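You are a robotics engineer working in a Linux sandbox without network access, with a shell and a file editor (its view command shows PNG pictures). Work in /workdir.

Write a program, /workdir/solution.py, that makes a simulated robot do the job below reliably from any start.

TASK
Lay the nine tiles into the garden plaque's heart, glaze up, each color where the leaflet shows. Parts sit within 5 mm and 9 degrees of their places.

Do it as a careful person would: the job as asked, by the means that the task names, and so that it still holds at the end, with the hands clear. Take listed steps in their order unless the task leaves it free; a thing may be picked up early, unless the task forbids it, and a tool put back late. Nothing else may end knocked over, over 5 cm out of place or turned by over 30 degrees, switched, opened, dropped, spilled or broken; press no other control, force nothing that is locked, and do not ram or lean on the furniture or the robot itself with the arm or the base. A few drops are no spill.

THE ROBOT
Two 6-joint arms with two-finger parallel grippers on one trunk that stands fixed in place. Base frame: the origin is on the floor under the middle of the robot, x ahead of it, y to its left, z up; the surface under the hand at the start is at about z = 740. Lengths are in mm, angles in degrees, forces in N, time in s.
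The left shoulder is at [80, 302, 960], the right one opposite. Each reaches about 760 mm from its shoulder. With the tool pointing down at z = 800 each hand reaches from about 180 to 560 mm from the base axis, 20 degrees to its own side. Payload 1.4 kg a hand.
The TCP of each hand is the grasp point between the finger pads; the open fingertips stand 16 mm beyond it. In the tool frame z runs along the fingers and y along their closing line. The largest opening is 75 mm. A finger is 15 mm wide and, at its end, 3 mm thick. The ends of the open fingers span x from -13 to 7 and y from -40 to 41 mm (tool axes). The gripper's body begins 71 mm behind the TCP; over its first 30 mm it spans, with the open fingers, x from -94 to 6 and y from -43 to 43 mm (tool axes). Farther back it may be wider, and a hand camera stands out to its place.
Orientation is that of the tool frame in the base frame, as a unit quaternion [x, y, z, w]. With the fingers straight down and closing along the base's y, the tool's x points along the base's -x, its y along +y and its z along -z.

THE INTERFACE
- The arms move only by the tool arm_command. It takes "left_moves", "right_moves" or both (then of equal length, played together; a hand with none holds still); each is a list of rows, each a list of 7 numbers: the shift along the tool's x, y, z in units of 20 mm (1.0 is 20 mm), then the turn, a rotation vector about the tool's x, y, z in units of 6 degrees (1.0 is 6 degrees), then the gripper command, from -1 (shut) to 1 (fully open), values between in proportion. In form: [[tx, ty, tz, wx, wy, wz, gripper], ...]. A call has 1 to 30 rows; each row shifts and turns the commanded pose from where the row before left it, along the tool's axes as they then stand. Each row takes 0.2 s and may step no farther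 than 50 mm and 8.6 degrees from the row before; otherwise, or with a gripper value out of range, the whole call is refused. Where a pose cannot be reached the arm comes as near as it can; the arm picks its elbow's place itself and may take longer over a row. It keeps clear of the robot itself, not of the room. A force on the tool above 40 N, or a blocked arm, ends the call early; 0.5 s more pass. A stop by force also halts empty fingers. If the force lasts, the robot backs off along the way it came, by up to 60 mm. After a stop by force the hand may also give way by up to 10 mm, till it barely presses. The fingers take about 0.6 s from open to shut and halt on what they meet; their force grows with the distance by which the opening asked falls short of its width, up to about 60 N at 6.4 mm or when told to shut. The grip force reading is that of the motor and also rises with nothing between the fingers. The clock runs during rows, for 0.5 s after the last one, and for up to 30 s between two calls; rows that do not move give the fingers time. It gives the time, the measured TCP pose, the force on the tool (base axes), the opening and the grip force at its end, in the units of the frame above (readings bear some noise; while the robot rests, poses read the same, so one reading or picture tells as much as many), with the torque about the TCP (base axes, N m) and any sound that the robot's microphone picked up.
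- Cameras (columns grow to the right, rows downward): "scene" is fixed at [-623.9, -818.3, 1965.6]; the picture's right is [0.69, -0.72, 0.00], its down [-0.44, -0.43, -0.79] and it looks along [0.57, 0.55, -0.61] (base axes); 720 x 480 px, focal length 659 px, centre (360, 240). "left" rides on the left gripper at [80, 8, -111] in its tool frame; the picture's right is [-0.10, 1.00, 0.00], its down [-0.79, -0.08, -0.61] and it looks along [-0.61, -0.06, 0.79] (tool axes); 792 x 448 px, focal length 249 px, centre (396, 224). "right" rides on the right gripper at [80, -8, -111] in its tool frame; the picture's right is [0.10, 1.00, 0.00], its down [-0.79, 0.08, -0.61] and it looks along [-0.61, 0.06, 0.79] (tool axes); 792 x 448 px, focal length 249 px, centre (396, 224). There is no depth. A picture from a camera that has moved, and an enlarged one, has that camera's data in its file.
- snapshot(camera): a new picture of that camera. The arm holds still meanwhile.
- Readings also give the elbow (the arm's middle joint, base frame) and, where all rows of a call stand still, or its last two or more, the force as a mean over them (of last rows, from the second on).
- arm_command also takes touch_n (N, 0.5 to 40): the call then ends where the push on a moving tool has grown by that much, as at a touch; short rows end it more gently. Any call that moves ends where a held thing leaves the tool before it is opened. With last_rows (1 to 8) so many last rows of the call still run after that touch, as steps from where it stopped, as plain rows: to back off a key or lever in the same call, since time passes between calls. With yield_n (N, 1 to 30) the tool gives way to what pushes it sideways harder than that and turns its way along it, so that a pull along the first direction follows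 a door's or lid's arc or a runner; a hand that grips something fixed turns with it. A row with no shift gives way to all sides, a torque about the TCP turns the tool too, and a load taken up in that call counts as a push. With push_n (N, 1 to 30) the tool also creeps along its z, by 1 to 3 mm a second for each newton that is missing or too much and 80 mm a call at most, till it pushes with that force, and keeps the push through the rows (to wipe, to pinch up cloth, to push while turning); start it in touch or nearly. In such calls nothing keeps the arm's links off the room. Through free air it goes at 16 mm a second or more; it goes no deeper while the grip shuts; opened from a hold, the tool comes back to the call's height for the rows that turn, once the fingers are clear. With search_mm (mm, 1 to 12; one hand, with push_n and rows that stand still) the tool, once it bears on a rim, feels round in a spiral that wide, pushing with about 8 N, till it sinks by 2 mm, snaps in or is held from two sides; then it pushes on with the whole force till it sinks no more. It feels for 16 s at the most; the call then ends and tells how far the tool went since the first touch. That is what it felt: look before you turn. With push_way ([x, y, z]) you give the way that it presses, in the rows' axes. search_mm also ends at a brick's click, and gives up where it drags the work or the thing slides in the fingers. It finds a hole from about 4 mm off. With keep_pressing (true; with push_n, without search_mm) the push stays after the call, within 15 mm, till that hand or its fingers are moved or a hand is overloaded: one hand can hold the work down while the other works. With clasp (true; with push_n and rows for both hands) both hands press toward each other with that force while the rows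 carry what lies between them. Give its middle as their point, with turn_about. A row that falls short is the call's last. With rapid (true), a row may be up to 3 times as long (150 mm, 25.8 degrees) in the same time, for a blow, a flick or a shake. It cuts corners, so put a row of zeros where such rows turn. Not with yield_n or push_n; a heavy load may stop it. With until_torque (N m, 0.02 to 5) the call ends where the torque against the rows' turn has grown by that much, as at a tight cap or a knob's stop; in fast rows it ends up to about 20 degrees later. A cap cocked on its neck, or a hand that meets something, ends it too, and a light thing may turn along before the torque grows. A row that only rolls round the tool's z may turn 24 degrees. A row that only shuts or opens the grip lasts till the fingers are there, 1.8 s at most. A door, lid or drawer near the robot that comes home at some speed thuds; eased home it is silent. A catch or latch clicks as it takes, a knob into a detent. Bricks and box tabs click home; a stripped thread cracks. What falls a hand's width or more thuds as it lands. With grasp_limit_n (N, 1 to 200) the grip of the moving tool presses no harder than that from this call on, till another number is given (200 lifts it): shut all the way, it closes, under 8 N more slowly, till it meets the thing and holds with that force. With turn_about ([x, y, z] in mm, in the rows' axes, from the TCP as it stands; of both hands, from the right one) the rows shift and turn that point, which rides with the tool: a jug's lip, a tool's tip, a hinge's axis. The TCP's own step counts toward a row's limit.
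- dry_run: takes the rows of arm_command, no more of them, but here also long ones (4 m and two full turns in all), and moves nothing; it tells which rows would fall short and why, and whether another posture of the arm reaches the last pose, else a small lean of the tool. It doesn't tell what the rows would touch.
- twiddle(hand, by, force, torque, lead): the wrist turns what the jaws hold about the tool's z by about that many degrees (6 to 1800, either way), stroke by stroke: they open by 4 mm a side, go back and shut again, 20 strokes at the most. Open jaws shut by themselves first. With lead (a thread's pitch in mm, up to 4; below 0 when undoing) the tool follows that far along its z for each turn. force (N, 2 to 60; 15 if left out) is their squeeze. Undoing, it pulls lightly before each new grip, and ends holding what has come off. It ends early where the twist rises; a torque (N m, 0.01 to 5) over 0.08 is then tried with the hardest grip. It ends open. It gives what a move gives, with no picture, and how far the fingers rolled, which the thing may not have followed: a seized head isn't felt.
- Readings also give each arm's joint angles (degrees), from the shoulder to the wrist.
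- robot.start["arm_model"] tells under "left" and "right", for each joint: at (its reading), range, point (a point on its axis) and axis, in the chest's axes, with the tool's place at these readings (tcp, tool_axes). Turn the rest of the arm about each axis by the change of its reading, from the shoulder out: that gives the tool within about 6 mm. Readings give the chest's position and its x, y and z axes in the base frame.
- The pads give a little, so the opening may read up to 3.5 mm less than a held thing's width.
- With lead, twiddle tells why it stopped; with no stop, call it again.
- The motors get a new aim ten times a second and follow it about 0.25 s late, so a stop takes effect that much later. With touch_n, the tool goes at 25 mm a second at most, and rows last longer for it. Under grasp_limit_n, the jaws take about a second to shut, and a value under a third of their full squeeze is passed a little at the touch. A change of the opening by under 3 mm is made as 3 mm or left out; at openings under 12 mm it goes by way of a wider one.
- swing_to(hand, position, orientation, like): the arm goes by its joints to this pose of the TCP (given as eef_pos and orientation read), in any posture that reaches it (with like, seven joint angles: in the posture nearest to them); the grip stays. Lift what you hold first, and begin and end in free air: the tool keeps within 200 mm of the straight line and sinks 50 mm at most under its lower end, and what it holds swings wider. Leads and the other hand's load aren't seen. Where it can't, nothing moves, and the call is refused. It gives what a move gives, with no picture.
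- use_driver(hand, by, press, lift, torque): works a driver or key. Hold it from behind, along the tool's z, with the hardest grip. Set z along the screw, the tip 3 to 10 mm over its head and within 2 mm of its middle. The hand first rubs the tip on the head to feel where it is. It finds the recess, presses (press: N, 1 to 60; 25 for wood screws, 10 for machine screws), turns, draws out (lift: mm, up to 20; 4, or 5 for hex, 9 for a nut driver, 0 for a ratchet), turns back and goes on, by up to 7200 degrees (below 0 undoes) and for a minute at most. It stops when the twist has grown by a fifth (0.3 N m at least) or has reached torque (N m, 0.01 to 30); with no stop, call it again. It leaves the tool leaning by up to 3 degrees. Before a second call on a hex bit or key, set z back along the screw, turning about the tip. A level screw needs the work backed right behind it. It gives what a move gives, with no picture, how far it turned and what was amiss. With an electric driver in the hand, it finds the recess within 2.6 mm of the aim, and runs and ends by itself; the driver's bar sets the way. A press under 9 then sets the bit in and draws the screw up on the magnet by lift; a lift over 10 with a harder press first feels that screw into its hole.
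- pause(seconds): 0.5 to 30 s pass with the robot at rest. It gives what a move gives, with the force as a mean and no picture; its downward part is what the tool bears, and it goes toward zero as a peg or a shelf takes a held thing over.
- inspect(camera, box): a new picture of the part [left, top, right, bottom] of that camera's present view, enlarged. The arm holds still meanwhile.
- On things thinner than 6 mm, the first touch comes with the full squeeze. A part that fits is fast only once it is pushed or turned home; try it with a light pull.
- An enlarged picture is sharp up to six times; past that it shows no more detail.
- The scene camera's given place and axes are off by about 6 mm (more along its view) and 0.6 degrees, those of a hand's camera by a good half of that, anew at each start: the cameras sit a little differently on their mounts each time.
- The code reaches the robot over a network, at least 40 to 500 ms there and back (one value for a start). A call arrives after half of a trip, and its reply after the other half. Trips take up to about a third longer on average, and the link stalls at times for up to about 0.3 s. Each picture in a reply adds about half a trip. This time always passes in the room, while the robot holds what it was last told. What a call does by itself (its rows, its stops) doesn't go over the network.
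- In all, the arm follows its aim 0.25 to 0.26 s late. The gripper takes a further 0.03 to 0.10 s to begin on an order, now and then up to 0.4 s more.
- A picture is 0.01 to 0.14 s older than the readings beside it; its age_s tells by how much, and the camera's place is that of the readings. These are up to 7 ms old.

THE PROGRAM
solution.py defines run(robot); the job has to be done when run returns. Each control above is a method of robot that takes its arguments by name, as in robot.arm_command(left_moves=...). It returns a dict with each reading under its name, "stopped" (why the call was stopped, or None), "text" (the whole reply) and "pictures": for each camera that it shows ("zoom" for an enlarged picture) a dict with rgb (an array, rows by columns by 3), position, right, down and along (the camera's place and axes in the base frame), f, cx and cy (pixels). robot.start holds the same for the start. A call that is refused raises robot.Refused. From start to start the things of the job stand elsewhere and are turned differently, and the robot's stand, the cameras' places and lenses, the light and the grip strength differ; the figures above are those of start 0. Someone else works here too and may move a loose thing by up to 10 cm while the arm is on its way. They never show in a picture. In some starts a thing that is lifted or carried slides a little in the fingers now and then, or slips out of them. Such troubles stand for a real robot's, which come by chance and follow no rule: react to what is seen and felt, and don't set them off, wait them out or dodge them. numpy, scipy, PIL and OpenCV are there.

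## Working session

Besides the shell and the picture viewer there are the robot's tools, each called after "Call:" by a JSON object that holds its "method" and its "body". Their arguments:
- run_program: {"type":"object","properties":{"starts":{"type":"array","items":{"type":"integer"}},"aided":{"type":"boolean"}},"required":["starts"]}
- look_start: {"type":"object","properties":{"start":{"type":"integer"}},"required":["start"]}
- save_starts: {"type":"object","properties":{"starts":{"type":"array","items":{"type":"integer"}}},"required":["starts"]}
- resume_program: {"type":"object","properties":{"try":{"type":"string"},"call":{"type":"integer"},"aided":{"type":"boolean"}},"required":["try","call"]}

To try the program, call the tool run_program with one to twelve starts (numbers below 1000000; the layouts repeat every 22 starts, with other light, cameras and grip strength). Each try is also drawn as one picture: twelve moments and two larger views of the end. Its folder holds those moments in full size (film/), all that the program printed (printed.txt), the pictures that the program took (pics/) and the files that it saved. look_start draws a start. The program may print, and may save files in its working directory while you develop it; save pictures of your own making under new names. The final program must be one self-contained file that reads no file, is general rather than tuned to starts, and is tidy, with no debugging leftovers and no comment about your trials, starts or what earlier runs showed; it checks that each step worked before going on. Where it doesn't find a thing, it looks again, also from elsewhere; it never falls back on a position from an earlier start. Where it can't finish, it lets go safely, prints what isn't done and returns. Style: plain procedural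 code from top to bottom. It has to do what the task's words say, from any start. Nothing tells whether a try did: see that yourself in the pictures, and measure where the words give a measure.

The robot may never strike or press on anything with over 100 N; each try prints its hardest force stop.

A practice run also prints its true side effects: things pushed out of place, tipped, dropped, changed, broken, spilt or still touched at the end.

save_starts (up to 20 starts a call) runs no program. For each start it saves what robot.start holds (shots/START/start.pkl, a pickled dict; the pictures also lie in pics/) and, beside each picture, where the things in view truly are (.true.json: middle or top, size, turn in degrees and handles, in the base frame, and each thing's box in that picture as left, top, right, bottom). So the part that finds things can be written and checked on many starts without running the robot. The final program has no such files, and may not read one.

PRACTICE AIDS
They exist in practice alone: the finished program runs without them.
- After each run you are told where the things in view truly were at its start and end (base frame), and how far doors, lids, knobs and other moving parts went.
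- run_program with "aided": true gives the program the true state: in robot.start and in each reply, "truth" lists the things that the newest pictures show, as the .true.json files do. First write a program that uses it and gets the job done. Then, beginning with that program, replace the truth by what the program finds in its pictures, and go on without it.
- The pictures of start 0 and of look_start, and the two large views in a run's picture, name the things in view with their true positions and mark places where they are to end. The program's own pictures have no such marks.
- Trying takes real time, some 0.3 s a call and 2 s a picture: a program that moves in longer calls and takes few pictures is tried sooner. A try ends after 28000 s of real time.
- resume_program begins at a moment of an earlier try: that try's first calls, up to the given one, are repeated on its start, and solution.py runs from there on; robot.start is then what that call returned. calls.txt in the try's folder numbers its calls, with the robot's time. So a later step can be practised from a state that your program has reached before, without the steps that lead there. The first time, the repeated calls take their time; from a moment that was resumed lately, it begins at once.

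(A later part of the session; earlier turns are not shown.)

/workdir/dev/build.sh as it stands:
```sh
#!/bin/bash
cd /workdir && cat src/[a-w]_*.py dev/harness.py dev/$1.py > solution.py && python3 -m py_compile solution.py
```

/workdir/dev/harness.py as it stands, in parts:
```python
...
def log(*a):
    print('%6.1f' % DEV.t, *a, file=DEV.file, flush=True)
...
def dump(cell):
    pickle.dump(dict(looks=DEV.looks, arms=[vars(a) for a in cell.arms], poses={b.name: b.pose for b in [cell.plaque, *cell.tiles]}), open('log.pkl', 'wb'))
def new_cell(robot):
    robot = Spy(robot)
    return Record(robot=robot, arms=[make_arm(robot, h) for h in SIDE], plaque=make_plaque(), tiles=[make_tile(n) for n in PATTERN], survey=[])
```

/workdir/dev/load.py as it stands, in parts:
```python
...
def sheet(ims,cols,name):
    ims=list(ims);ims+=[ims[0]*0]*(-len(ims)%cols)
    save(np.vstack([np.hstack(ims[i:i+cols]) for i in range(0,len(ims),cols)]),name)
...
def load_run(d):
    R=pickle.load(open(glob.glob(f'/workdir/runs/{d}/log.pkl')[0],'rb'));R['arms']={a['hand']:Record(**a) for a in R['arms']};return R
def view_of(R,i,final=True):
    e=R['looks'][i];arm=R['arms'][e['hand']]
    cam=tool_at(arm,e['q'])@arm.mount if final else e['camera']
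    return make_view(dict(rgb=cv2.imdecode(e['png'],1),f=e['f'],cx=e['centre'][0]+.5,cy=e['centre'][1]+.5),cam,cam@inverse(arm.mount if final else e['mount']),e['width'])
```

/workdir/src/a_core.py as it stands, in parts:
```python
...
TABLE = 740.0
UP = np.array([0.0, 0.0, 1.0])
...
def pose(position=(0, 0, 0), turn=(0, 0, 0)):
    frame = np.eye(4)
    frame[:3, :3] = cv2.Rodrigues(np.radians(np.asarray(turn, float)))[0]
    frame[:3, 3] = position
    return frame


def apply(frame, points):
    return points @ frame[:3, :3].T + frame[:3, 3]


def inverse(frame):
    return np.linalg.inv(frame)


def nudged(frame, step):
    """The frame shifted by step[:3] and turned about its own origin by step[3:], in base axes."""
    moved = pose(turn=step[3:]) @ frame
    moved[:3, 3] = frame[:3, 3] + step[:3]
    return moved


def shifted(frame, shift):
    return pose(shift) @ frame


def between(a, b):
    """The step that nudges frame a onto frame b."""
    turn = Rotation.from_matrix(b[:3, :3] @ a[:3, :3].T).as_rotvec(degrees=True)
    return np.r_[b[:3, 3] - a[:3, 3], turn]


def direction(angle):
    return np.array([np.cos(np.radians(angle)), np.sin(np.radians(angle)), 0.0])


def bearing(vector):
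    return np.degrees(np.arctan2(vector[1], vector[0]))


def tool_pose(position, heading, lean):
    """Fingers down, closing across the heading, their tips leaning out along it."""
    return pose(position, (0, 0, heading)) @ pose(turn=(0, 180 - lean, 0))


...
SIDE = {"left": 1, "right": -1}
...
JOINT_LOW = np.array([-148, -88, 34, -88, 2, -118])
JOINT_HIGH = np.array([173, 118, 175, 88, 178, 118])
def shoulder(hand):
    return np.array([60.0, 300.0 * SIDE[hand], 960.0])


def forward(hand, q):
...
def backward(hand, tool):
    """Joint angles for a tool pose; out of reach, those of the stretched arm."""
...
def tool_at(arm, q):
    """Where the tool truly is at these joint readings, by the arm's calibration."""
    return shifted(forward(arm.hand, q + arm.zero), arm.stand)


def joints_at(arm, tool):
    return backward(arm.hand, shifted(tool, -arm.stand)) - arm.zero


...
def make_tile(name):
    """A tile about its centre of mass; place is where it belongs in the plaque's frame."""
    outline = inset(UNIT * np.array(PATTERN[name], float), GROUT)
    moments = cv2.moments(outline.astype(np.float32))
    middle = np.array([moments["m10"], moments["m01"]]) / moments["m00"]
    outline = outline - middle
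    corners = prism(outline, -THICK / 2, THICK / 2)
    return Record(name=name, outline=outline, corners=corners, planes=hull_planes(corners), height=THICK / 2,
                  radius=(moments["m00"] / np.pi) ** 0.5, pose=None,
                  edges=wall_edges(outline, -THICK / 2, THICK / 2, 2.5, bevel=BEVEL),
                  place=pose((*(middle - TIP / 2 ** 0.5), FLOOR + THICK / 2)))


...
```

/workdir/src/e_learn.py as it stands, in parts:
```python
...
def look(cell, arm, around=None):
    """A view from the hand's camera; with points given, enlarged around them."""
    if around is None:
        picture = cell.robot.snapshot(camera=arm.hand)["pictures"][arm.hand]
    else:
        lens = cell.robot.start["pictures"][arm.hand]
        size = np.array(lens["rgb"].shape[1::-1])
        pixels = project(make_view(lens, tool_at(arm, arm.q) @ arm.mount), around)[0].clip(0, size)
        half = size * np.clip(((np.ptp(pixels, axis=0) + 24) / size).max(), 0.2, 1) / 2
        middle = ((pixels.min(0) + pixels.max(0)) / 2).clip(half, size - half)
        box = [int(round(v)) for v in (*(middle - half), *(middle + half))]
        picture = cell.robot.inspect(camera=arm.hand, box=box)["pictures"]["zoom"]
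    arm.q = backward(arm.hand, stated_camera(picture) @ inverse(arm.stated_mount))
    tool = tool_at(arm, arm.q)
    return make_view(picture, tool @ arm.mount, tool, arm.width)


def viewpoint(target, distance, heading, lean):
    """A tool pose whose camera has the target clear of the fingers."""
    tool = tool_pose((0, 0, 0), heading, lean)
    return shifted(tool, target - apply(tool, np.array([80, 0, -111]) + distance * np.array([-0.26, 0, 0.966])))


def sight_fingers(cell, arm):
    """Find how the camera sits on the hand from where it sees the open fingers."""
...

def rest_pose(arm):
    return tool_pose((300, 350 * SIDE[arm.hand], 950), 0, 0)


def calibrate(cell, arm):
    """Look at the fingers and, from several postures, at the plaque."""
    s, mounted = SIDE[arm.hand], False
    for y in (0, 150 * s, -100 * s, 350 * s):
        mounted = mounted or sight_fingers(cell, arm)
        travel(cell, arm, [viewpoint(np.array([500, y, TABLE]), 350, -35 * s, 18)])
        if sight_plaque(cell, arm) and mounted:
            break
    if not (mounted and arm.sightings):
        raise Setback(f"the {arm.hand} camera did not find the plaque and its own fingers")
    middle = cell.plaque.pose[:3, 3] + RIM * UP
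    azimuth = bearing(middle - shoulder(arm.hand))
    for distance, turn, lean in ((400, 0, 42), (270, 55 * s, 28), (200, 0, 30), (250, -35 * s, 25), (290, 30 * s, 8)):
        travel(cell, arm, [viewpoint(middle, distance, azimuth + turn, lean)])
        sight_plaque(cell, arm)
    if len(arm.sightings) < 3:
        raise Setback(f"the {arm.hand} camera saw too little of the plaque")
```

View /workdir/start0/pics/000_scene.png

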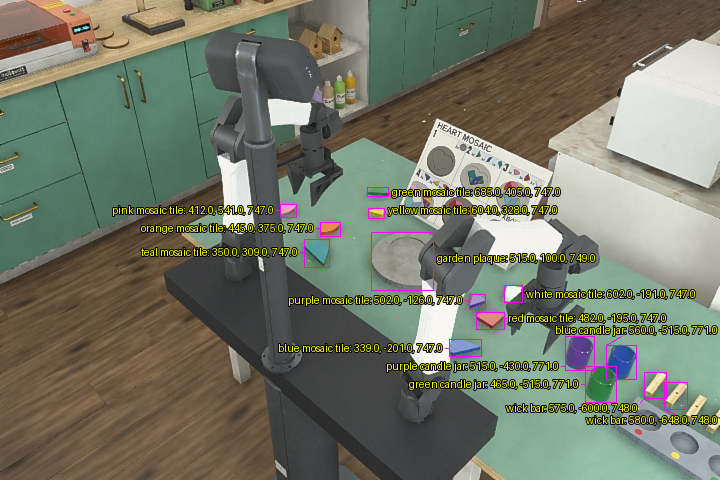

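View /workdir/start0/pics/000_left.png

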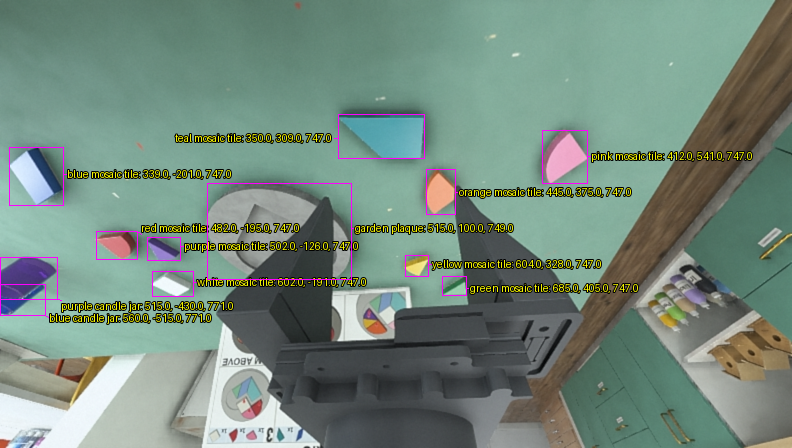

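```bash
cd /workdir && cat dev/x5.py dev/x6.py dev/t12.py; cat shots/0/pics/000_scene.true.json | head -80; ls runs/013_start10 runs/013_start10/pics | head -40; cat runs/013_start10/log.txt | head -60
```

```text
def both(cell, aims, **kw):
    for arm, qs in zip(cell.arms, aims):
        fr = [forward(arm.hand, q) for q in [arm.aim, *qs]]
        kw[arm.hand + '_moves'] = [[*map(float, between(np.eye(4), inverse(a) @ b) / (20, 20, 20, 6, 6, 6)), 1.0] for a, b in zip(fr, fr[1:])]
        arm.aim = qs[-1]
    r = cell.robot.arm_command(**kw)
    return r
def run(robot):
    cell = new_cell(robot)
    D = []
    def rec(tag, r):
        for arm in cell.arms: take_readings(arm, r)
        D.append((tag, r['time_s'], [a.aim.copy() for a in cell.arms], [a.q.copy() for a in cell.arms], [(jacobian(a) / np.array([1000, 1000, 1000, 57.3, 57.3, 57.3])[:, None] * 57.3).T @ np.r_[r[a.hand + '_ft_force'], r[a.hand + '_ft_torque']] for a in cell.arms]))
    try:
        q0 = []
        for arm in cell.arms:
            s = SIDE[arm.hand]
            T = tool_pose((620, 230 * s, 840), 10 * s, 30); travel(cell, arm, [T]); q0.append(arm.aim.copy())
        log(q0)
        rng = np.random.default_rng(0); E = np.eye(6); base = []
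        for arm in cell.arms: base.append(tool_at(arm, arm.aim))
        laws = {'ik': (None, 0, .8), 'ik+sh': (None, 1, .8), '14+sh': ((1, 0, 0, 1, 0, 1), 1, .8), '145': ((.3, 0, 0, 1, 1, 1), 0, .8), '145+sh': ((.3, 0, 0, 1, 1, 1), 1, .8), '145+sh.5': ((.3, 0, 0, 1, 1, 1), 1, .5), '1345+sh': ((.3, 0, .5, 1, 1, 1), 1, .7)}
        for trial in range(4):
            for name, (W, sh, gain) in laws.items():
                d = [direction(rng.uniform(0, 360)) for a in cell.arms]
                T = [shifted(b, 4 * x) for b, x in zip(base, d)]
                r = both(cell, [[joints_at(a, shifted(t, z * UP)) for z in (15, 25, 20, 12, 6, 0, -3, -5, -2, 0)] for a, t in zip(cell.arms, T)])
                for a in cell.arms: take_readings(a, r)
                out = [[], []]
                for k in range(8):
                    aims = []
                    for i, a in enumerate(cell.arms):
                        e = between(tool_at(a, a.q), base[i]); out[i].append(np.r_[e[:3] @ d[i], e[:3] @ np.cross(UP, d[i]), e[2:]])
                        J = jacobian(a)
                        if W is None: dq = np.linalg.solve(J, e * (1, 1, 0, 0, 0, 1))
                        else:
                            Jr = J[[0, 1, 5]]; w = np.diag(W); dq = w @ Jr.T @ np.linalg.solve(Jr @ w @ Jr.T, e[[0, 1, 5]])
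                        q = a.aim + gain * dq
                        aims.append([q + E[5] * x for x in (1, -1, .7, 0)] if sh else [q] * 4)
                    if k < 7:
                        r = both(cell, aims)
                        for a in cell.arms: take_readings(a, r)
                D.append((name, np.array(out)))
    except Exception:
        log(traceback.format_exc()); print('EXC')
    pickle.dump(D, open('log.pkl', 'wb'))
def run(robot):
    cell = new_cell(robot)
    try:
        arm = cell.arms[0]; P = cell.plaque
        log('stated', [between(nominal_mount(a.hand), a.mount) for a in cell.arms])
        calibrate(cell, arm)
        log('cal', arm.hand, len(arm.sightings), 'worst', adjust(cell), arm.zero, arm.stand, between(arm.stated_mount, arm.mount))
        q0 = arm.sightings[2][0]; home = P.pose
        def shot(tag):
            q = arm.q; v = look(cell, arm); cam = v.camera
            sc = find_plaque(v, P); true = home @ inverse(P.pose) @ v.camera @ inverse(arm.mount); P.pose = home
            log(tag, arm.q, arm.q - q, round(sc, 2), between(cam @ inverse(arm.mount), true), 'dq', joints_at(arm, true) - arm.q)
        send(cell, arm, [q0]); shot('there')
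        for k in range(2): cell.robot.pause(seconds=1); shot('later')
        for d in ((0, -4, 8, -4, 0, 0), (0, -8, 16, -8, 0, 0), (0, 0, 0, -10, 0, 0), (0, 0, 0, 0, -15, 0), (0, 0, 0, 0, 0, -50), (0, 0, 0, 0, 0, 40), (0, 0, 0, 10, 0, 0), (0, 0, 0, 0, 0, 0)):
            send(cell, arm, [q0 + d] * 3); shot(str(d))
        travel(cell, arm, [tool_at(arm, arm.sightings[1][0])]); shot('back')
        travel(cell, arm, [tool_at(arm, q0)]); shot('travel'); log(DEV.reply['text'])
        for k in range(2): cell.robot.pause(seconds=.5); shot('later')
    except Exception:
        log(traceback.format_exc()); print('EXC')
    dump(cell)
exec(open('load.py').read())
bad=[];tiles=[make_tile(n) for n in PATTERN]
def true_pose(R,s,tile):
    T=truth(s);t=T[tile.name];pl={3:(565,-50),10:(515,-100),17:(515,-50),21:(515,0)}[s]
    G=R['poses']['plaque']@inverse(pose((*pl,740),(0,0,-45)))
    return G@pose((*t['centre'][:2],747.5),(0,0,t['yaw']))
for s in(3,10,17,21):
    R=load_run(f'008_start{s}');P=make_plaque();P.pose=R['poses']['plaque']
    ids=[i for i,e in enumerate(R['looks']) if e['f']<260]
    res={t.name:[] for t in tiles};t0=time.time()
    for i in ids:
        v=view_of(R,i);cam=v.camera
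        for t in tiles:
            v.camera=cam;t.pose=None
            fr=[f for sp in likely_spots(v,t,2) for f in search(v,t,sp,TABLE,22)[:3]]
            if not fr: continue
            sc=best_fit(v,t,fr,20*LEVEL,CALIBRATED,[],(5,3,2))
            if t.pose is None: continue
            tp=true_pose(R,s,t);d=between(tp,cam@inverse(v.camera)@t.pose)
            px=np.sqrt(cv2.contourArea(cv2.convexHull(project(v,apply(t.pose,t.corners))[0].astype(np.float32))))
            res[t.name].append((round(sc,2),i,int(px),round(colour_match(v,t),2),np.hypot(*d[:2]).round(),d[5].round()))
    print('start',s,len(ids),time.time()-t0)
    for n,r in res.items(): print('  %6s'%n,' '.join('%.2f/%d/%dpx/c%.1f/%d/%d'%x for x in sorted(r)[::-1][:8]))
{"time_s": 0.0, "things": [{"name": "teal mosaic tile", "centre": [350.0, 309.0, 747.0], "size": [52.0, 105.0, 15.0], "yaw": -9.0, "tilt": 0, "foot_top_z": [740.0, 755.0], "box": [304, 239, 329, 267]}, {"name": "orange mosaic tile", "centre": [445.0, 375.0, 747.0], "size": [52.0, 52.0, 15.0], "yaw": -142.0, "tilt": 0, "foot_top_z": [740.0, 755.0], "box": [320, 222, 340, 236]}, {"name": "green mosaic tile", "centre": [685.0, 405.0, 747.0], "size": [51.0, 51.0, 15.0], "yaw": 87.0, "tilt": 0, "foot_top_z": [740.0, 755.0], "box": [367, 187, 388, 196]}, {"name": "yellow mosaic tile", "centre": [604.0, 328.0, 747.0], "size": [50.0, 36.0, 15.0], "yaw": -25.0, "tilt": 0, "foot_top_z": [740.0, 755.0], "box": [368, 208, 384, 218]}, {"name": "pink mosaic tile", "centre": [412.0, 541.0, 747.0], "size": [52.0, 52.0, 15.0], "yaw": -139.0, "tilt": 0, "foot_top_z": [740.0, 755.0], "box": [280, 204, 296, 217]}, {"name": "blue mosaic tile", "centre": [339.0, -201.0, 747.0], "size": [103.0, 52.0, 15.0], "yaw": -73.0, "tilt": 0, "foot_top_z": [740.0, 755.0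], "box": [449, 339, 481, 356]}, {"name": "red mosaic tile", "centre": [482.0, -195.0, 747.0], "size": [52.0, 52.0, 15.0], "yaw": -89.0, "tilt": 0, "foot_top_z": [740.0, 755.0], "box": [476, 312, 504, 329]}, {"name": "purple mosaic tile", "centre": [502.0, -126.0, 747.0], "size": [36.0, 50.0, 15.0], "yaw": 70.0, "tilt": 0, "foot_top_z": [740.0, 755.0], "box": [469, 294, 485, 309]}, {"name": "white mosaic tile", "centre": [602.0, -191.0, 747.0], "size": [52.0, 52.0, 15.0], "yaw": -65.0, "tilt": 0, "foot_top_z": [740.0, 755.0], "box": [504, 285, 522, 302]}, {"name": "green candle jar", "centre": [465.0, -515.0, 771.0], "size": [56.0, 56.0, 62.0], "yaw": -90.0, "tilt": 0, "foot_top_z": [740.0, 802.0], "box": [585, 366, 616, 402]}, {"name": "purple candle jar", "centre": [515.0, -430.0, 771.0], "size": [56.0, 56.0, 62.0], "yaw": -90.0, "tilt": 0, "foot_top_z": [740.0, 802.0], "box": [565, 336, 594, 370]}, {"name": "blue candle jar", "centre": [560.0, -515.0, 771.0], "size": [56.0, 56.0, 62.0], "yaw": -90.0, "tilt": 0, "foot_top_z": [740.0, 802.0], "box": [606, 345, 636, 379]}, {"name": "garden plaque", "centre": [515.0, 100.0, 749.0], "size": [238.0, 238.0, 18.0], "yaw": -90.0, "tilt": 0, "foot_top_z": [740.0, 758.0], "box": [371, 232, 433, 290]}, {"name": "wick bar", "centre": [575.0, -600.0, 748.0], "size": [76.0, 16.0, 16.0], "yaw": 2.0, "tilt": 0, "foot_top_z": [740.0, 756.0], "box": [644, 372, 666, 398]}, {"name": "wick bar", "centre": [580.0, -648.0, 748.0], "size": [76.0, 16.0, 16.0], "yaw": -1.0, "tilt": 0, "foot_top_z": [740.0, 756.0], "box": [664, 382, 687, 409]}]}runs/013_start10:
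calls.txt
film
film.png
log.pkl
log.txt
pics
printed.txt
solution.py

runs/013_start10/pics:
000_left.json
000_left.png
000_right.json
000_right.png
000_scene.json
000_scene.png
001_zoom.json
001_zoom.png
003_left.json
003_left.png
006_left.json
006_left.png
009_left.json
009_left.png
011_left.json
011_left.png
014_left.json
014_left.png
016_left.json
016_left.png
019_left.json
019_left.png
021_left.json
021_left.png
024_left.json
024_left.png
026_left.json
026_left.png
028_left.json
   0.0 stated [array([ 0.17, -0.46, -0.28, -0.03, -0.  , -0.07]), array([ 1.  ,  1.04, -0.72, -0.06,  0.02,  0.15])]
   0.0 look 0 left f=868 call 1
   5.0 look 1 left f=248 call 3
   7.9 look 2 left f=248 call 5
  12.3 look 3 left f=248 call 7
  16.1 look 4 left f=248 call 9
  19.7 look 5 left f=248 call 11
  24.1 look 6 left f=248 call 13
  24.1 cal left 6 worst 6.2804005205997555 [ 0.48  2.17 -2.11  5.59  4.18 -2.28] [ 0.    0.   -0.79] [-0.54  3.43  1.3   0.03 -0.06 -0.04]
  26.9 look 7 left f=248 call 15
  26.9 there [ 49.81  58.03  34.91  68.35 110.08  63.47] [ 0.03  0.02 -0.1   0.05 -0.02 -0.03] 0.97 [ 2.82  0.32  3.65 -0.42 -0.18  0.17] dq [-0.3   0.31 -1.39  0.6  -0.16 -0.1 ]
  29.5 look 8 left f=248 call 17
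  29.5 later [ 49.82  58.04  34.92  68.34 110.07  63.45] [ 0.01  0.01  0.01 -0.01 -0.01 -0.02] 0.97 [ 2.84  0.27  3.54 -0.41 -0.18  0.19] dq [-0.3   0.36 -1.47  0.64 -0.15 -0.08]
  32.2 look 9 left f=248 call 19
  32.2 later [ 49.84  58.07  34.92  68.34 110.08  63.46] [ 0.02  0.03 -0.   -0.    0.01  0.01] 0.97 [ 2.83  0.27  3.5  -0.4  -0.18  0.2 ] dq [-0.29  0.37 -1.49  0.66 -0.14 -0.07]
  34.5 look 10 left f=248 call 21
  34.5 (0, -4, 8, -4, 0, 0) [ 49.88  57.38  41.14  65.19 110.19  63.47] [-0.    0.11 -0.26  0.17 -0.01 -0.03] 0.99 [ 3.25 -0.25  1.88 -0.36 -0.04  0.23] dq [-0.32  0.68 -1.73  0.72 -0.22 -0.06]
  36.6 look 11 left f=248 call 23
  36.6 (0, -8, 16, -8, 0, 0) [ 49.91  52.04  50.62  60.27 110.2   63.5 ] [ 0.01  0.04 -0.08  0.07  0.    0.  ] 0.98 [ 3.61 -0.79  2.6  -0.38 -0.07  0.23] dq [-0.32  0.65 -1.79  0.77 -0.2  -0.05]
  39.1 look 12 left f=248 call 25
  39.1 (0, 0, 0, -10, 0, 0) [ 49.77  59.22  35.81  58.33 110.54  63.45] [ 0.06 -0.01  0.38 -0.08  0.04 -0.05] 0.98 [ 1.58  0.59  1.93 -0.03  0.11  0.02] dq [-0.2   0.66 -1.74  1.07 -0.16 -0.15]
  41.8 look 13 left f=248 call 27
  41.8 (0, 0, 0, 0, -15, 0) [49.96 59.31 36.8  66.82 96.23 63.67] [ 0.03  0.01 -0.1   0.11  0.04 -0.03] 0.98 [ 3.43  0.65  2.11 -0.2  -0.16  0.2 ] dq [-0.33  0.52 -1.46  0.66 -0.03 -0.13]
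  45.2 look 14 left f=248 call 29
  45.2 (0, 0, 0, 0, 0, -50) [ 49.8   59.4   35.88  67.25 110.3   13.8 ] [-0.1   0.08 -0.24  0.13 -0.1  -0.1 ] 0.97 [ 1.59 -1.53  2.19 -0.26 -0.13  0.26] dq [-0.05  1.21 -2.86  1.47 -0.02  0.24]
  49.6 look 15 left f=248 call 31
  49.6 (0, 0, 0, 0, 0, 40) [ 50.01  59.42  34.41  68.13 110.53 103.42] [ 0.02  0.29 -0.5   0.24  0.03  0.02] 0.98 [ 2.46  0.41  3.07 -0.41 -0.19  0.13] dq [-0.26 -0.05 -0.52  0.08 -0.14 -0.12]
  52.7 look 16 left f=248 call 33
  52.7 (0, 0, 0, 10, 0, 0) [ 50.04  59.4   33.99  78.34 110.4   63.97] [ 0.03  0.04 -0.1   0.03  0.01 -0.03] 0.98 [ 2.66 -0.38  2.92 -0.47 -0.23  0.33] dq [-0.26  0.48 -1.64  0.69 -0.12  0.09]
  55.0 look 17 left f=248 call 35
  55.0 (0, 0, 0, 0, 0, 0) [ 50.    59.49  35.32  67.85 110.69  63.81] [ 0.    0.09 -0.17  0.07 -0.01  0.01] 0.97 [ 2.51 -0.27  2.88 -0.37 -0.11  0.18] dq [-0.24  0.58 -1.77  0.81 -0.16 -0.03]
  58.9 look 18 left f=248 call 37
  58.9 back [ 40.07   1.39 118.8   14.12  85.62  -0.12] [-0.02  0.07 -0.14  0.1  -0.09 -0.02] 0.91 [-1.64 -0.91 -2.67 -0.14 -0.27 -0.19] dq [ 0.3  -0.16  0.95 -1.09  0.13  0.04]
  62.9 look 19 left f=248 call 39
  62.9 travel [ 49.73  57.13  36.58  65.8  110.34  63.3 ] [ 0.   -0.27  0.19 -0.18  0.04  0.1 ] 0.96 [ -2.91   6.81 -13.24   2.     1.93  -0.1 ] dq [-0.31  1.44 -0.13  1.3  -0.29 -0.39]
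  62.9 time_s: 62.9
left_eef_pos: [435.7, -111.2, 910.5]
left_orientation: [-0.145, 0.959, -0.048, 0.24]
left_ft_force: [-1.5, 3.4, -0.7]
left_ft_torque: [-0.1, 0.02, -0.12]
left_gripper_width: 75.0
left_grasp_force: 0.0
left_joint angles: [49.7, 57.4, 0.0, 36.4, 66.0, 110.3, 63.2]
left_elbow: [216.8, 115.0, 1102.1]
right_eef_pos: [362.4, -274.8, 957.7]
right_orientation: [0.0, 1.0, 0.004, 0.002]
right_ft_force: [0.5, 0.3, -0.3]
right_ft_torque: [0.03, 0.01, 0.02]
right_gripper_width: 75.0
right_grasp_force: 0.1
right_joint angles: [3.9, 16.4, 0.0, 90.8, 72.5, 89.5, 3.9]
right_elbow: [154.1, -293.0, 1212.9]
left joints allow a turn about the tool's z of: [10.0, -50.0]
chest position: [0.1, 0.1, 960.2]
chest axes: [[1.0, 0.0, 0.0], [0.0, 1.0, 0.0], [0.0, 0.0, 1.0]]
  65.0 look 20 left f=248 call 41
  65.0 later [ 49.77  58.31  35.62  67.16 110.32  63.31] [ 0.05  1.19 -0.95  1.36 -0.02  0.01] 0.97 [ 3.24  0.13  3.52 -0.41 -0.2   0.2 ] dq [-0.31  0.52 -1.77  0.76 -0.14 -0.1 ]
  67.2 look 21 left f=248 call 43
  67.2 later [ 49.79  58.37  35.49  67.21 110.32  63.31] [ 0.02  0.06 -0.14  0.05  0.    0.  ] 0.97 [ 3.17  0.17  3.54 -0.41 -0.2   0.18] dq [-0.31  0.48 -1.7   0.73 -0.14 -0.11]
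```

```bash
cd /workdir && python3 - <<'EOF'
import re
p='src/a_core.py'; s=open(p).read()
s=s.replace('''    return shifted(forward(arm.hand, q + arm.zero), arm.stand)
''','''    return shifted(forward(arm.hand, q + arm.zero), arm.stand + arm.drift)
''')
s=s.replace('''    return backward(arm.hand, shifted(tool, -arm.stand)) - arm.zero
''','''    return backward(arm.hand, shifted(tool, -arm.stand - arm.drift)) - arm.zero
''')
s=s.replace('''radius=(moments["m00"] / np.pi) ** 0.5, pose=None,''','''radius=(moments["m00"] / np.pi) ** 0.5, pose=None, laid=False,''')
open(p,'w').write(s)
EOF
cat > src/d_move.py <<'EOF'


# ---------------------------------------------------------------- moving

SAFE = TABLE + 125.0
NIMBLE = np.diag([1.0, 0, 0, 1, 0, 1])


class Setback(Exception):
    """A step did not go as planned."""


def stated_camera(picture):
    frame = pose(picture["position"])
    frame[:3, :3] = Rotation.from_matrix(np.c_[picture["right"], picture["down"], picture["along"]]).as_matrix()
    return frame


def make_arm(robot, hand):
    q = np.delete(robot.start["arm_model"][hand]["at"], 2)
    mount = inverse(forward(hand, q)) @ stated_camera(robot.start["pictures"][hand])
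    return Record(hand=hand, q=q, aim=q, lead=np.zeros(6), grip=1.0, width=75.0, parked=False, held=None, hold=None,
                  zero=np.zeros(6), stand=np.zeros(3), drift=np.zeros(3), stated_mount=mount, mount=mount, sightings=[])


def tool_of(arm):
    return tool_at(arm, arm.q)


def jacobian(arm, hold=np.eye(4)):
    """Shift and turn of a frame that rides on the tool, per degree of each joint."""
    here = tool_of(arm) @ hold
    return np.array([between(here, tool_at(arm, arm.q + 0.1 * unit) @ hold) / 0.1 for unit in np.eye(6)]).T


def take_readings(arm, reply):
    """The joint readings are coarse, so the TCP reading refines them."""
    arm.q = np.delete(reply[arm.hand + "_joint angles"], 2)
    slope = jacobian(arm)[:3]
    miss = reply[arm.hand + "_eef_pos"] - forward(arm.hand, arm.q)[:3, 3]
    arm.q = arm.q + slope.T @ np.linalg.solve(slope @ slope.T + 25 * np.eye(3), miss)
    arm.width = reply[arm.hand + "_gripper_width"]


def send(cell, arm, aims, **options):
    """Command the joint aims one after the other, in rows short enough for the interface."""
    frames = [forward(arm.hand, arm.aim)]
    for before, after in zip([arm.aim, *aims], aims):
        step = between(frames[-1], forward(arm.hand, after))
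        count = int(max(np.linalg.norm(step[:3]) / 46, np.linalg.norm(step[3:]) / 8)) + 1
        frames += [forward(arm.hand, q) for q in np.linspace(before, after, count + 1)[1:]]
    steps = [between(np.eye(4), inverse(a) @ b) for a, b in zip(frames, frames[1:])]
    rows = [[*map(float, step / (20, 20, 20, 6, 6, 6)), float(arm.grip)] for step in steps]
    for first in range(0, len(rows), 30):
        reply = cell.robot.arm_command(**{arm.hand + "_moves": rows[first:first + 30]}, **options)
        take_readings(arm, reply)
        if reply["stopped"] or "out of reach" in reply["text"]:
            arm.aim = arm.q
            raise Setback(f"the {arm.hand} arm stopped short: {reply['stopped'] or 'out of reach'}")
    arm.aim = aims[-1]


def set_fingers(cell, arm, width, **options):
    arm.grip = np.clip(width / 37.5 - 1, -1, 1)
    send(cell, arm, [arm.aim] * 3, **options)


def eased(count):
    return 0.5 - 0.5 * np.cos(np.linspace(0, np.pi, count + 1)[1:])


def swing_coordinates(arm, tool):
    """Radius, azimuth and height about the shoulder, and the tool's attitude against that azimuth."""
    offset = tool[:3, 3] - shoulder(arm.hand)
    attitude = pose(turn=(0, 0, -bearing(offset))) @ tool @ pose(turn=(0, -180, 0))
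    return np.r_[np.hypot(*offset[:2]), bearing(offset), offset[2],
                 Rotation.from_matrix(attitude[:3, :3]).as_euler("ZYX", degrees=True)]


def swing_pose(arm, radius, azimuth, height, turn, lean, roll):
    """The pose at these coordinates, drawn in toward the shoulder as far as reach demands."""
    attitude = pose(turn=(0, 0, azimuth + turn)) @ pose(turn=(0, lean, 0)) @ pose(turn=(roll, 0, 0))
    for shorter in np.arange(radius, radius - 300, -3.0):
        tool = shifted(attitude @ pose(turn=(0, 180, 0)), shoulder(arm.hand) + shorter * direction(azimuth) + height * UP)
        if joints_at(arm, tool)[2] + arm.zero[2] > JOINT_LOW[2] - 4:
            break
    return tool


def within_limits(q):
    return np.clip(q, JOINT_LOW - (0, 0, 10, 0, 0, 0), JOINT_HIGH)


def travel(cell, arm, goal):
    """Swing the tool to the goal, with its height and attitude changing evenly on the way."""
    arm.parked = False
    a, b = swing_coordinates(arm, tool_of(arm)), swing_coordinates(arm, goal)
    rows = 1.6 * np.linalg.norm((b - a) / (42, 4.5, 42, 7, 7, 7))
    stops = np.linspace(a, b, int(rows / 24) + 2)
    for a, b in zip(stops, stops[1:]):
        count = int(rows / (len(stops) - 1)) + 4
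        aims = [within_limits(joints_at(arm, swing_pose(arm, *(a + (b - a) * t)))) for t in eased(count)]
        send(cell, arm, aims + aims[-1:] * 2)


def glide(cell, arm, goal, lead, **options):
    """Move straight to the goal, each joint's aim leading it by so much."""
    here = tool_of(arm)
    step = between(here, goal)
    count = min(26, int(np.linalg.norm(step[:3]) / 12 + np.linalg.norm(step[3:]) / 4) + 5)
    aims = [within_limits(joints_at(arm, nudged(here, step * t)) + lead) for t in eased(count)]
    send(cell, arm, aims + aims[-1:], **options)


def rise(cell, arm, height):
    """Take the TCP straight up to the height, if it is lower."""
    tool = tool_of(arm)
    if tool[2, 3] < height - 3:
        glide(cell, arm, shifted(tool, (height - tool[2, 3]) * UP), (arm.aim - arm.q) * (1, 0, 0, 0, 1, 1))


def sink(cell, arm, goal):
    """Come down on the goal; friction holds the joints back by as much as on the last way down."""
    glide(cell, arm, goal, np.where((0, 1, 1, 1, 0, 0), arm.lead, arm.aim - arm.q))
    arm.lead = arm.aim - arm.q


def trim(cell, arm, goal, hold, tolerance, rounds=8):
    """Bring a frame that rides on the tool over the goal with the light joints; a shiver frees them of friction."""
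    for _ in range(rounds):
        miss = between(tool_of(arm) @ hold, goal)[[0, 1, 5]]
        if np.hypot(*miss[:2]) < tolerance and abs(miss[2]) < tolerance:
            return True
        slope = jacobian(arm, hold)[[0, 1, 5]]
        aim = arm.aim + 0.8 * NIMBLE @ slope.T @ np.linalg.solve(slope @ NIMBLE @ slope.T, miss)
        aim[1] = arm.q[1] + np.clip(aim[1] - arm.q[1], -0.4, 0.4)
        send(cell, arm, [within_limits(aim + (0, 0, 0, 0, 0, shiver)) for shiver in (1, -1, 0.7, 0)])
    return False


def park(cell, arm):
    if not arm.parked:
        rise(cell, arm, SAFE)
        travel(cell, arm, tool_pose((300, 500 * SIDE[arm.hand], 950), 30 * SIDE[arm.hand], 0))
        arm.parked = True


def fly(cell, arm, goal):
    """Take the empty hand to a goal in free air, with the other arm out of its way."""
    for other in cell.arms:
        if other is not arm:
            park(cell, other)
    rise(cell, arm, SAFE)
    arm.drift = np.zeros(3)
    travel(cell, arm, goal)
EOF
python3 - <<'EOF'
p='/workdir/src/e_learn.py'; s=open(p).read()
s=s.replace("tool_at(arm, arm.q)","tool_of(arm)")
s=s.replace('''def rest_pose(arm):
    return tool_pose((300, 350 * SIDE[arm.hand], 950), 0, 0)


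''','')
s=s.replace("travel(cell, arm, [viewpoint(np.array([500, y, TABLE]), 350, -35 * s, 18)])","fly(cell, arm, viewpoint(np.array([500, y, TABLE]), 350, -35 * s, 18))")
s=s.replace("travel(cell, arm, [viewpoint(middle, distance, azimuth + turn, lean)])","fly(cell, arm, viewpoint(middle, distance, azimuth + turn, lean))")
open(p,'w').write(s)
EOF
grep -n "out of reach" -r runs/*/log.txt | head -3; cat runs/013_start10/calls.txt | head -8; cat runs/008_start3/log.txt | head -50
```

```text
runs/008_start17/log.txt:13:left hand out of reach, approached as far as the arm can: row 12 (row 12: the arm would meet the other arm; short by 10.0 mm and 4.0 degrees)
1 0.2 s inspect
2 5.0 s arm_command
3 5.0 s snapshot
4 7.9 s arm_command
5 7.9 s snapshot
6 12.3 s arm_command
7 12.3 s snapshot
8 16.1 s arm_command
   0.0 look 0 left f=868 call 1
   6.1 look 1 left f=248 call 3
   9.2 look 2 left f=248 call 5
  13.9 look 3 left f=248 call 7
  18.6 look 4 left f=248 call 9
  22.3 look 5 left f=248 call 11
  27.4 look 6 left f=248 call 13
  27.4 cal left 6 worst 2.1645198839706836 [ 0.02  0.82 -1.47 -2.77  0.76  1.95] [-0.   -0.    0.07] [ 0.94  2.08 -2.4   0.19 -0.02 -0.16] [585.71 -51.76 740.  ] -44.62759751924677 cpu 8.727817563999999
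  31.4 look 7 left f=248 call 15
  36.1 look 8 left f=248 call 17
  38.5 look 9 left f=248 call 19
  38.5 look 10 right f=868 call 20
  44.8 look 11 right f=248 call 22
  48.6 look 12 right f=248 call 24
  54.1 look 13 right f=248 call 26
  61.2 look 14 right f=248 call 28
  73.4 look 15 right f=248 call 30
  79.8 look 16 right f=248 call 32
  79.8 cal right 6 worst 15.13328060074241 [-2.53  0.82 -0.66  3.5   1.74 -2.29] [ 0.09  0.07 -1.47] [-1.22 -1.49  4.68  0.06 -0.11  0.04] [567.79 -77.09 740.  ] -47.41607449371102 cpu 22.513598289
  85.2 start [-0.21  1.17  0.45  0.   -0.44 -0.46]
  85.2 goal [ 0.    0.    0.    0.04 -0.27  0.36]
  86.2     [ 0.2  -0.01  0.    0.06  0.07  0.14] [-0.2   0.01 -0.   -0.11 -0.52  0.26]
  87.2     [-0.05  0.02  0.02  0.07  0.15  0.24] [-0.3  -0.03 -0.01 -0.   -0.12 -0.17]
  88.1     [ 0.05  0.03  0.11 -0.25 -0.45  0.24] [-0.07 -0.01 -0.09  0.31 -0.07 -0.07]
  89.1     [0.16 0.03 0.11 0.05 0.15 0.24] [-0.08  0.   -0.    0.45  0.3  -0.07]
  90.1     [-0.08  0.07  0.09  0.16 -0.04  0.24] [-0.22 -0.04  0.02 -0.13 -0.03 -0.07]
  91.0     [ 0.02  0.06  0.07 -0.25  0.06  0.24] [-0.03  0.02  0.02 -0.25  0.03 -0.07]
  92.1     [ 0.07 -0.    0.11  0.27  0.05  0.24] [ 0.01  0.06 -0.05  0.18  0.15 -0.07]
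  93.2     [-0.04  0.06  0.07 -0.25  0.05  0.24] [ 0.18 -0.06  0.04  0.01  0.13 -0.07]
  93.2 RES 0 8 [ 0.53 -0.2  -0.59  0.13 -0.05 -0.27]
  93.2 look 17 right f=460 call 42
  93.2 CAM [ 2.63  0.42  0.51  0.45 -0.17 -0.07] 0.66
  93.2 goal [ 0.    0.    0.   -0.51 -0.31  0.04]
  94.6     [ 0.08 -0.01  0.    0.41  0.22 -0.04] [-0.02  0.01 -0.   -0.4  -0.25 -0.07]
  95.6     [-0.02 -0.05  0.02 -0.59  0.22 -0.04] [-0.2   0.05 -0.02  0.19 -0.47 -0.07]
  96.7     [ 0.04 -0.05 -0.01 -0.32 -0.17 -0.05] [ 0.02 -0.    0.03  0.49 -0.16 -0.07]
  97.6     [ 0.23 -0.04  0.02  0.2   0.1  -0.04] [-0.12 -0.01 -0.02  0.29  0.19 -0.08]
  98.7     [-0.02 -0.05  0.02  0.21  0.02 -0.04] [-0.17  0.01 -0.   -0.02 -0.18 -0.07]
  99.6     [ 0.08 -0.07  0.02  0.31  0.02 -0.04] [-0.01  0.02 -0.   -0.22  0.01 -0.07]
 100.6     [ 0.16  0.02 -0.08  0.31  0.02 -0.04] [ 0.01 -0.09  0.11 -0.3   0.   -0.07]
 101.6     [-0.06 -0.05 -0.19 -0.3  -0.07 -0.05] [-0.11  0.07  0.1   0.22  0.1  -0.07]
 101.6 RES 1 8 [ 2.3   0.5   2.14  0.24 -0.49  0.02]
 101.6 goal [ 0.    0.    0.   -0.29 -0.27 -0.32]
 102.6     [ 0.17  0.05 -0.    0.51  0.05 -0.18] [-0.05 -0.05  0.   -0.29 -0.23 -0.22]
 103.6     [-0.04  0.01 -0.08  0.5  -0.05 -0.18] [-0.07  0.04  0.08 -0.38  0.08  0.02]
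 104.5     [-0.    0.02 -0.17  0.51 -0.03 -0.18] [ 0.1  -0.    0.09 -0.47 -0.04  0.02]
 105.5     [ 0.17 -0.04 -0.18  0.22  0.15 -0.18] [-0.03  0.05  0.01 -0.27 -0.2   0.01]
 106.5     [-0.02 -0.   -0.19  0.2  -0.05 -0.18] [-0.05 -0.03  0.01 -0.47 -0.18  0.02]
 107.4     [-0.03 -0.01 -0.2   0.2  -0.05 -0.18] [ 0.16  0.01  0.   -0.56  0.    0.02]
 108.4     [ 0.12 -0.03 -0.32 -0.11  0.07 -0.18] [ 0.    0.02  0.12 -0.34 -0.11  0.02]
```

```bash
cd /workdir && cat > dev/x7.py <<'EOF'
def run(robot):
    cell = new_cell(robot)
    try:
        L, R = cell.arms
        travel(cell, L, tool_pose((450, 80, 860), -30, 20))
        T = tool_of(L); mid = apply(T, np.array([40, 0, -70.]))
        sight_fingers(cell, R)
        for h, l, d in ((60, 60, 300), (100, 50, 260)):
            travel(cell, R, viewpoint(mid, d, h, l)); look(cell, R)
            look(cell, R, apply(T, np.array([(x, y, z) for x in (-90, 120) for y in (-50, 50) for z in (-160, 20)], float)))
            log(tool_of(L), L.q)
    except Exception:
        log(traceback.format_exc()); print('EXC')
    dump(cell)
EOF
dev/build.sh x7
```

```text
(no output)
```

Call:
{"method": "run_program", "body": {"starts": [10]}}

```text
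start 10: the program ran to its end; ended at 18 s after 8 calls; force stops 0; side effects: none; picture: runs/014_start10/film.png
truly, at the start (base frame, mm): teal mosaic tile middle [390.0, 77.0, 747.0], turned -95.0 degrees; orange mosaic tile middle [421.0, 197.0, 747.0], turned 173.0 degrees; green mosaic tile middle [622.0, 102.0, 747.0], turned -87.0 degrees; yellow mosaic tile middle [352.0, -148.0, 747.0], turned -140.0 degrees; pink mosaic tile middle [457.0, 276.0, 747.0], turned -25.0 degrees; blue mosaic tile middle [503.0, -373.0, 747.0], turned -12.0 degrees; red mosaic tile middle [392.0, -505.0, 747.0], turned 157.0 degrees; purple mosaic tile middle [560.0, -288.0, 747.0], turned -163.0 degrees; white mosaic tile middle [516.0, -525.0, 747.0], turned -34.0 degrees; garden plaque middle [515.0, -100.0, 749.0], turned -90.0 degrees; purple candle jar middle [515.0, -630.0, 771.0], turned -90.0 degrees
truly, at the end (base frame, mm): teal mosaic tile middle [390.0, 77.0, 747.0], turned -95.0 degrees; orange mosaic tile middle [421.0, 197.0, 747.0], turned 173.0 degrees; yellow mosaic tile middle [352.0, -148.0, 747.0], turned -140.0 degrees; pink mosaic tile middle [457.0, 276.0, 747.0], turned -25.0 degrees; blue mosaic tile middle [503.0, -373.0, 747.0], turned -12.0 degrees; red mosaic tile middle [392.0, -505.0, 747.0], turned 157.0 degrees; purple mosaic tile middle [560.0, -288.0, 747.0], turned -163.0 degrees; white mosaic tile middle [516.0, -525.0, 747.0], turned -34.0 degrees; garden plaque middle [515.0, -100.0, 749.0], turned -90.0 degrees; leaflet middle [788.0, -37.0, 873.0], turned -91.0 degrees
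```

```bash
cd /workdir/dev && cat > t13.py <<'EOF'
exec(open('load.py').read())
R=load_run('014_start10');ims=[]
for i in (2,4):
    v=view_of(R,i);ims.append(v.image.astype(np.uint8));print(v.image.shape,v.f)
sheet([cv2.resize(i,(792,448)) for i in ims],1,'a')
EOF
python3 t13.py; cat ../runs/014_start10/log.txt
```

```text
(448, 792, 3) 430.4
(448, 792, 3) 397.5
   6.3 look 0 right f=871 call 2
  13.1 look 1 right f=248 call 4
  13.1 look 2 right f=430 call 5
  13.1 [[ -0.81   0.5    0.3  449.35]
 [  0.47   0.87  -0.17  81.52]
 [ -0.34  -0.    -0.94 862.64]
 [  0.     0.     0.     1.  ]] [29.22 33.31 88.29 38.28 89.59 -0.8 ]
  17.5 look 3 right f=248 call 7
  17.5 look 4 right f=397 call 8
  17.5 [[ -0.81   0.5    0.3  449.35]
 [  0.47   0.87  -0.17  81.52]
 [ -0.34  -0.    -0.94 862.64]
 [  0.     0.     0.     1.  ]] [29.22 33.31 88.29 38.28 89.59 -0.8 ]
```

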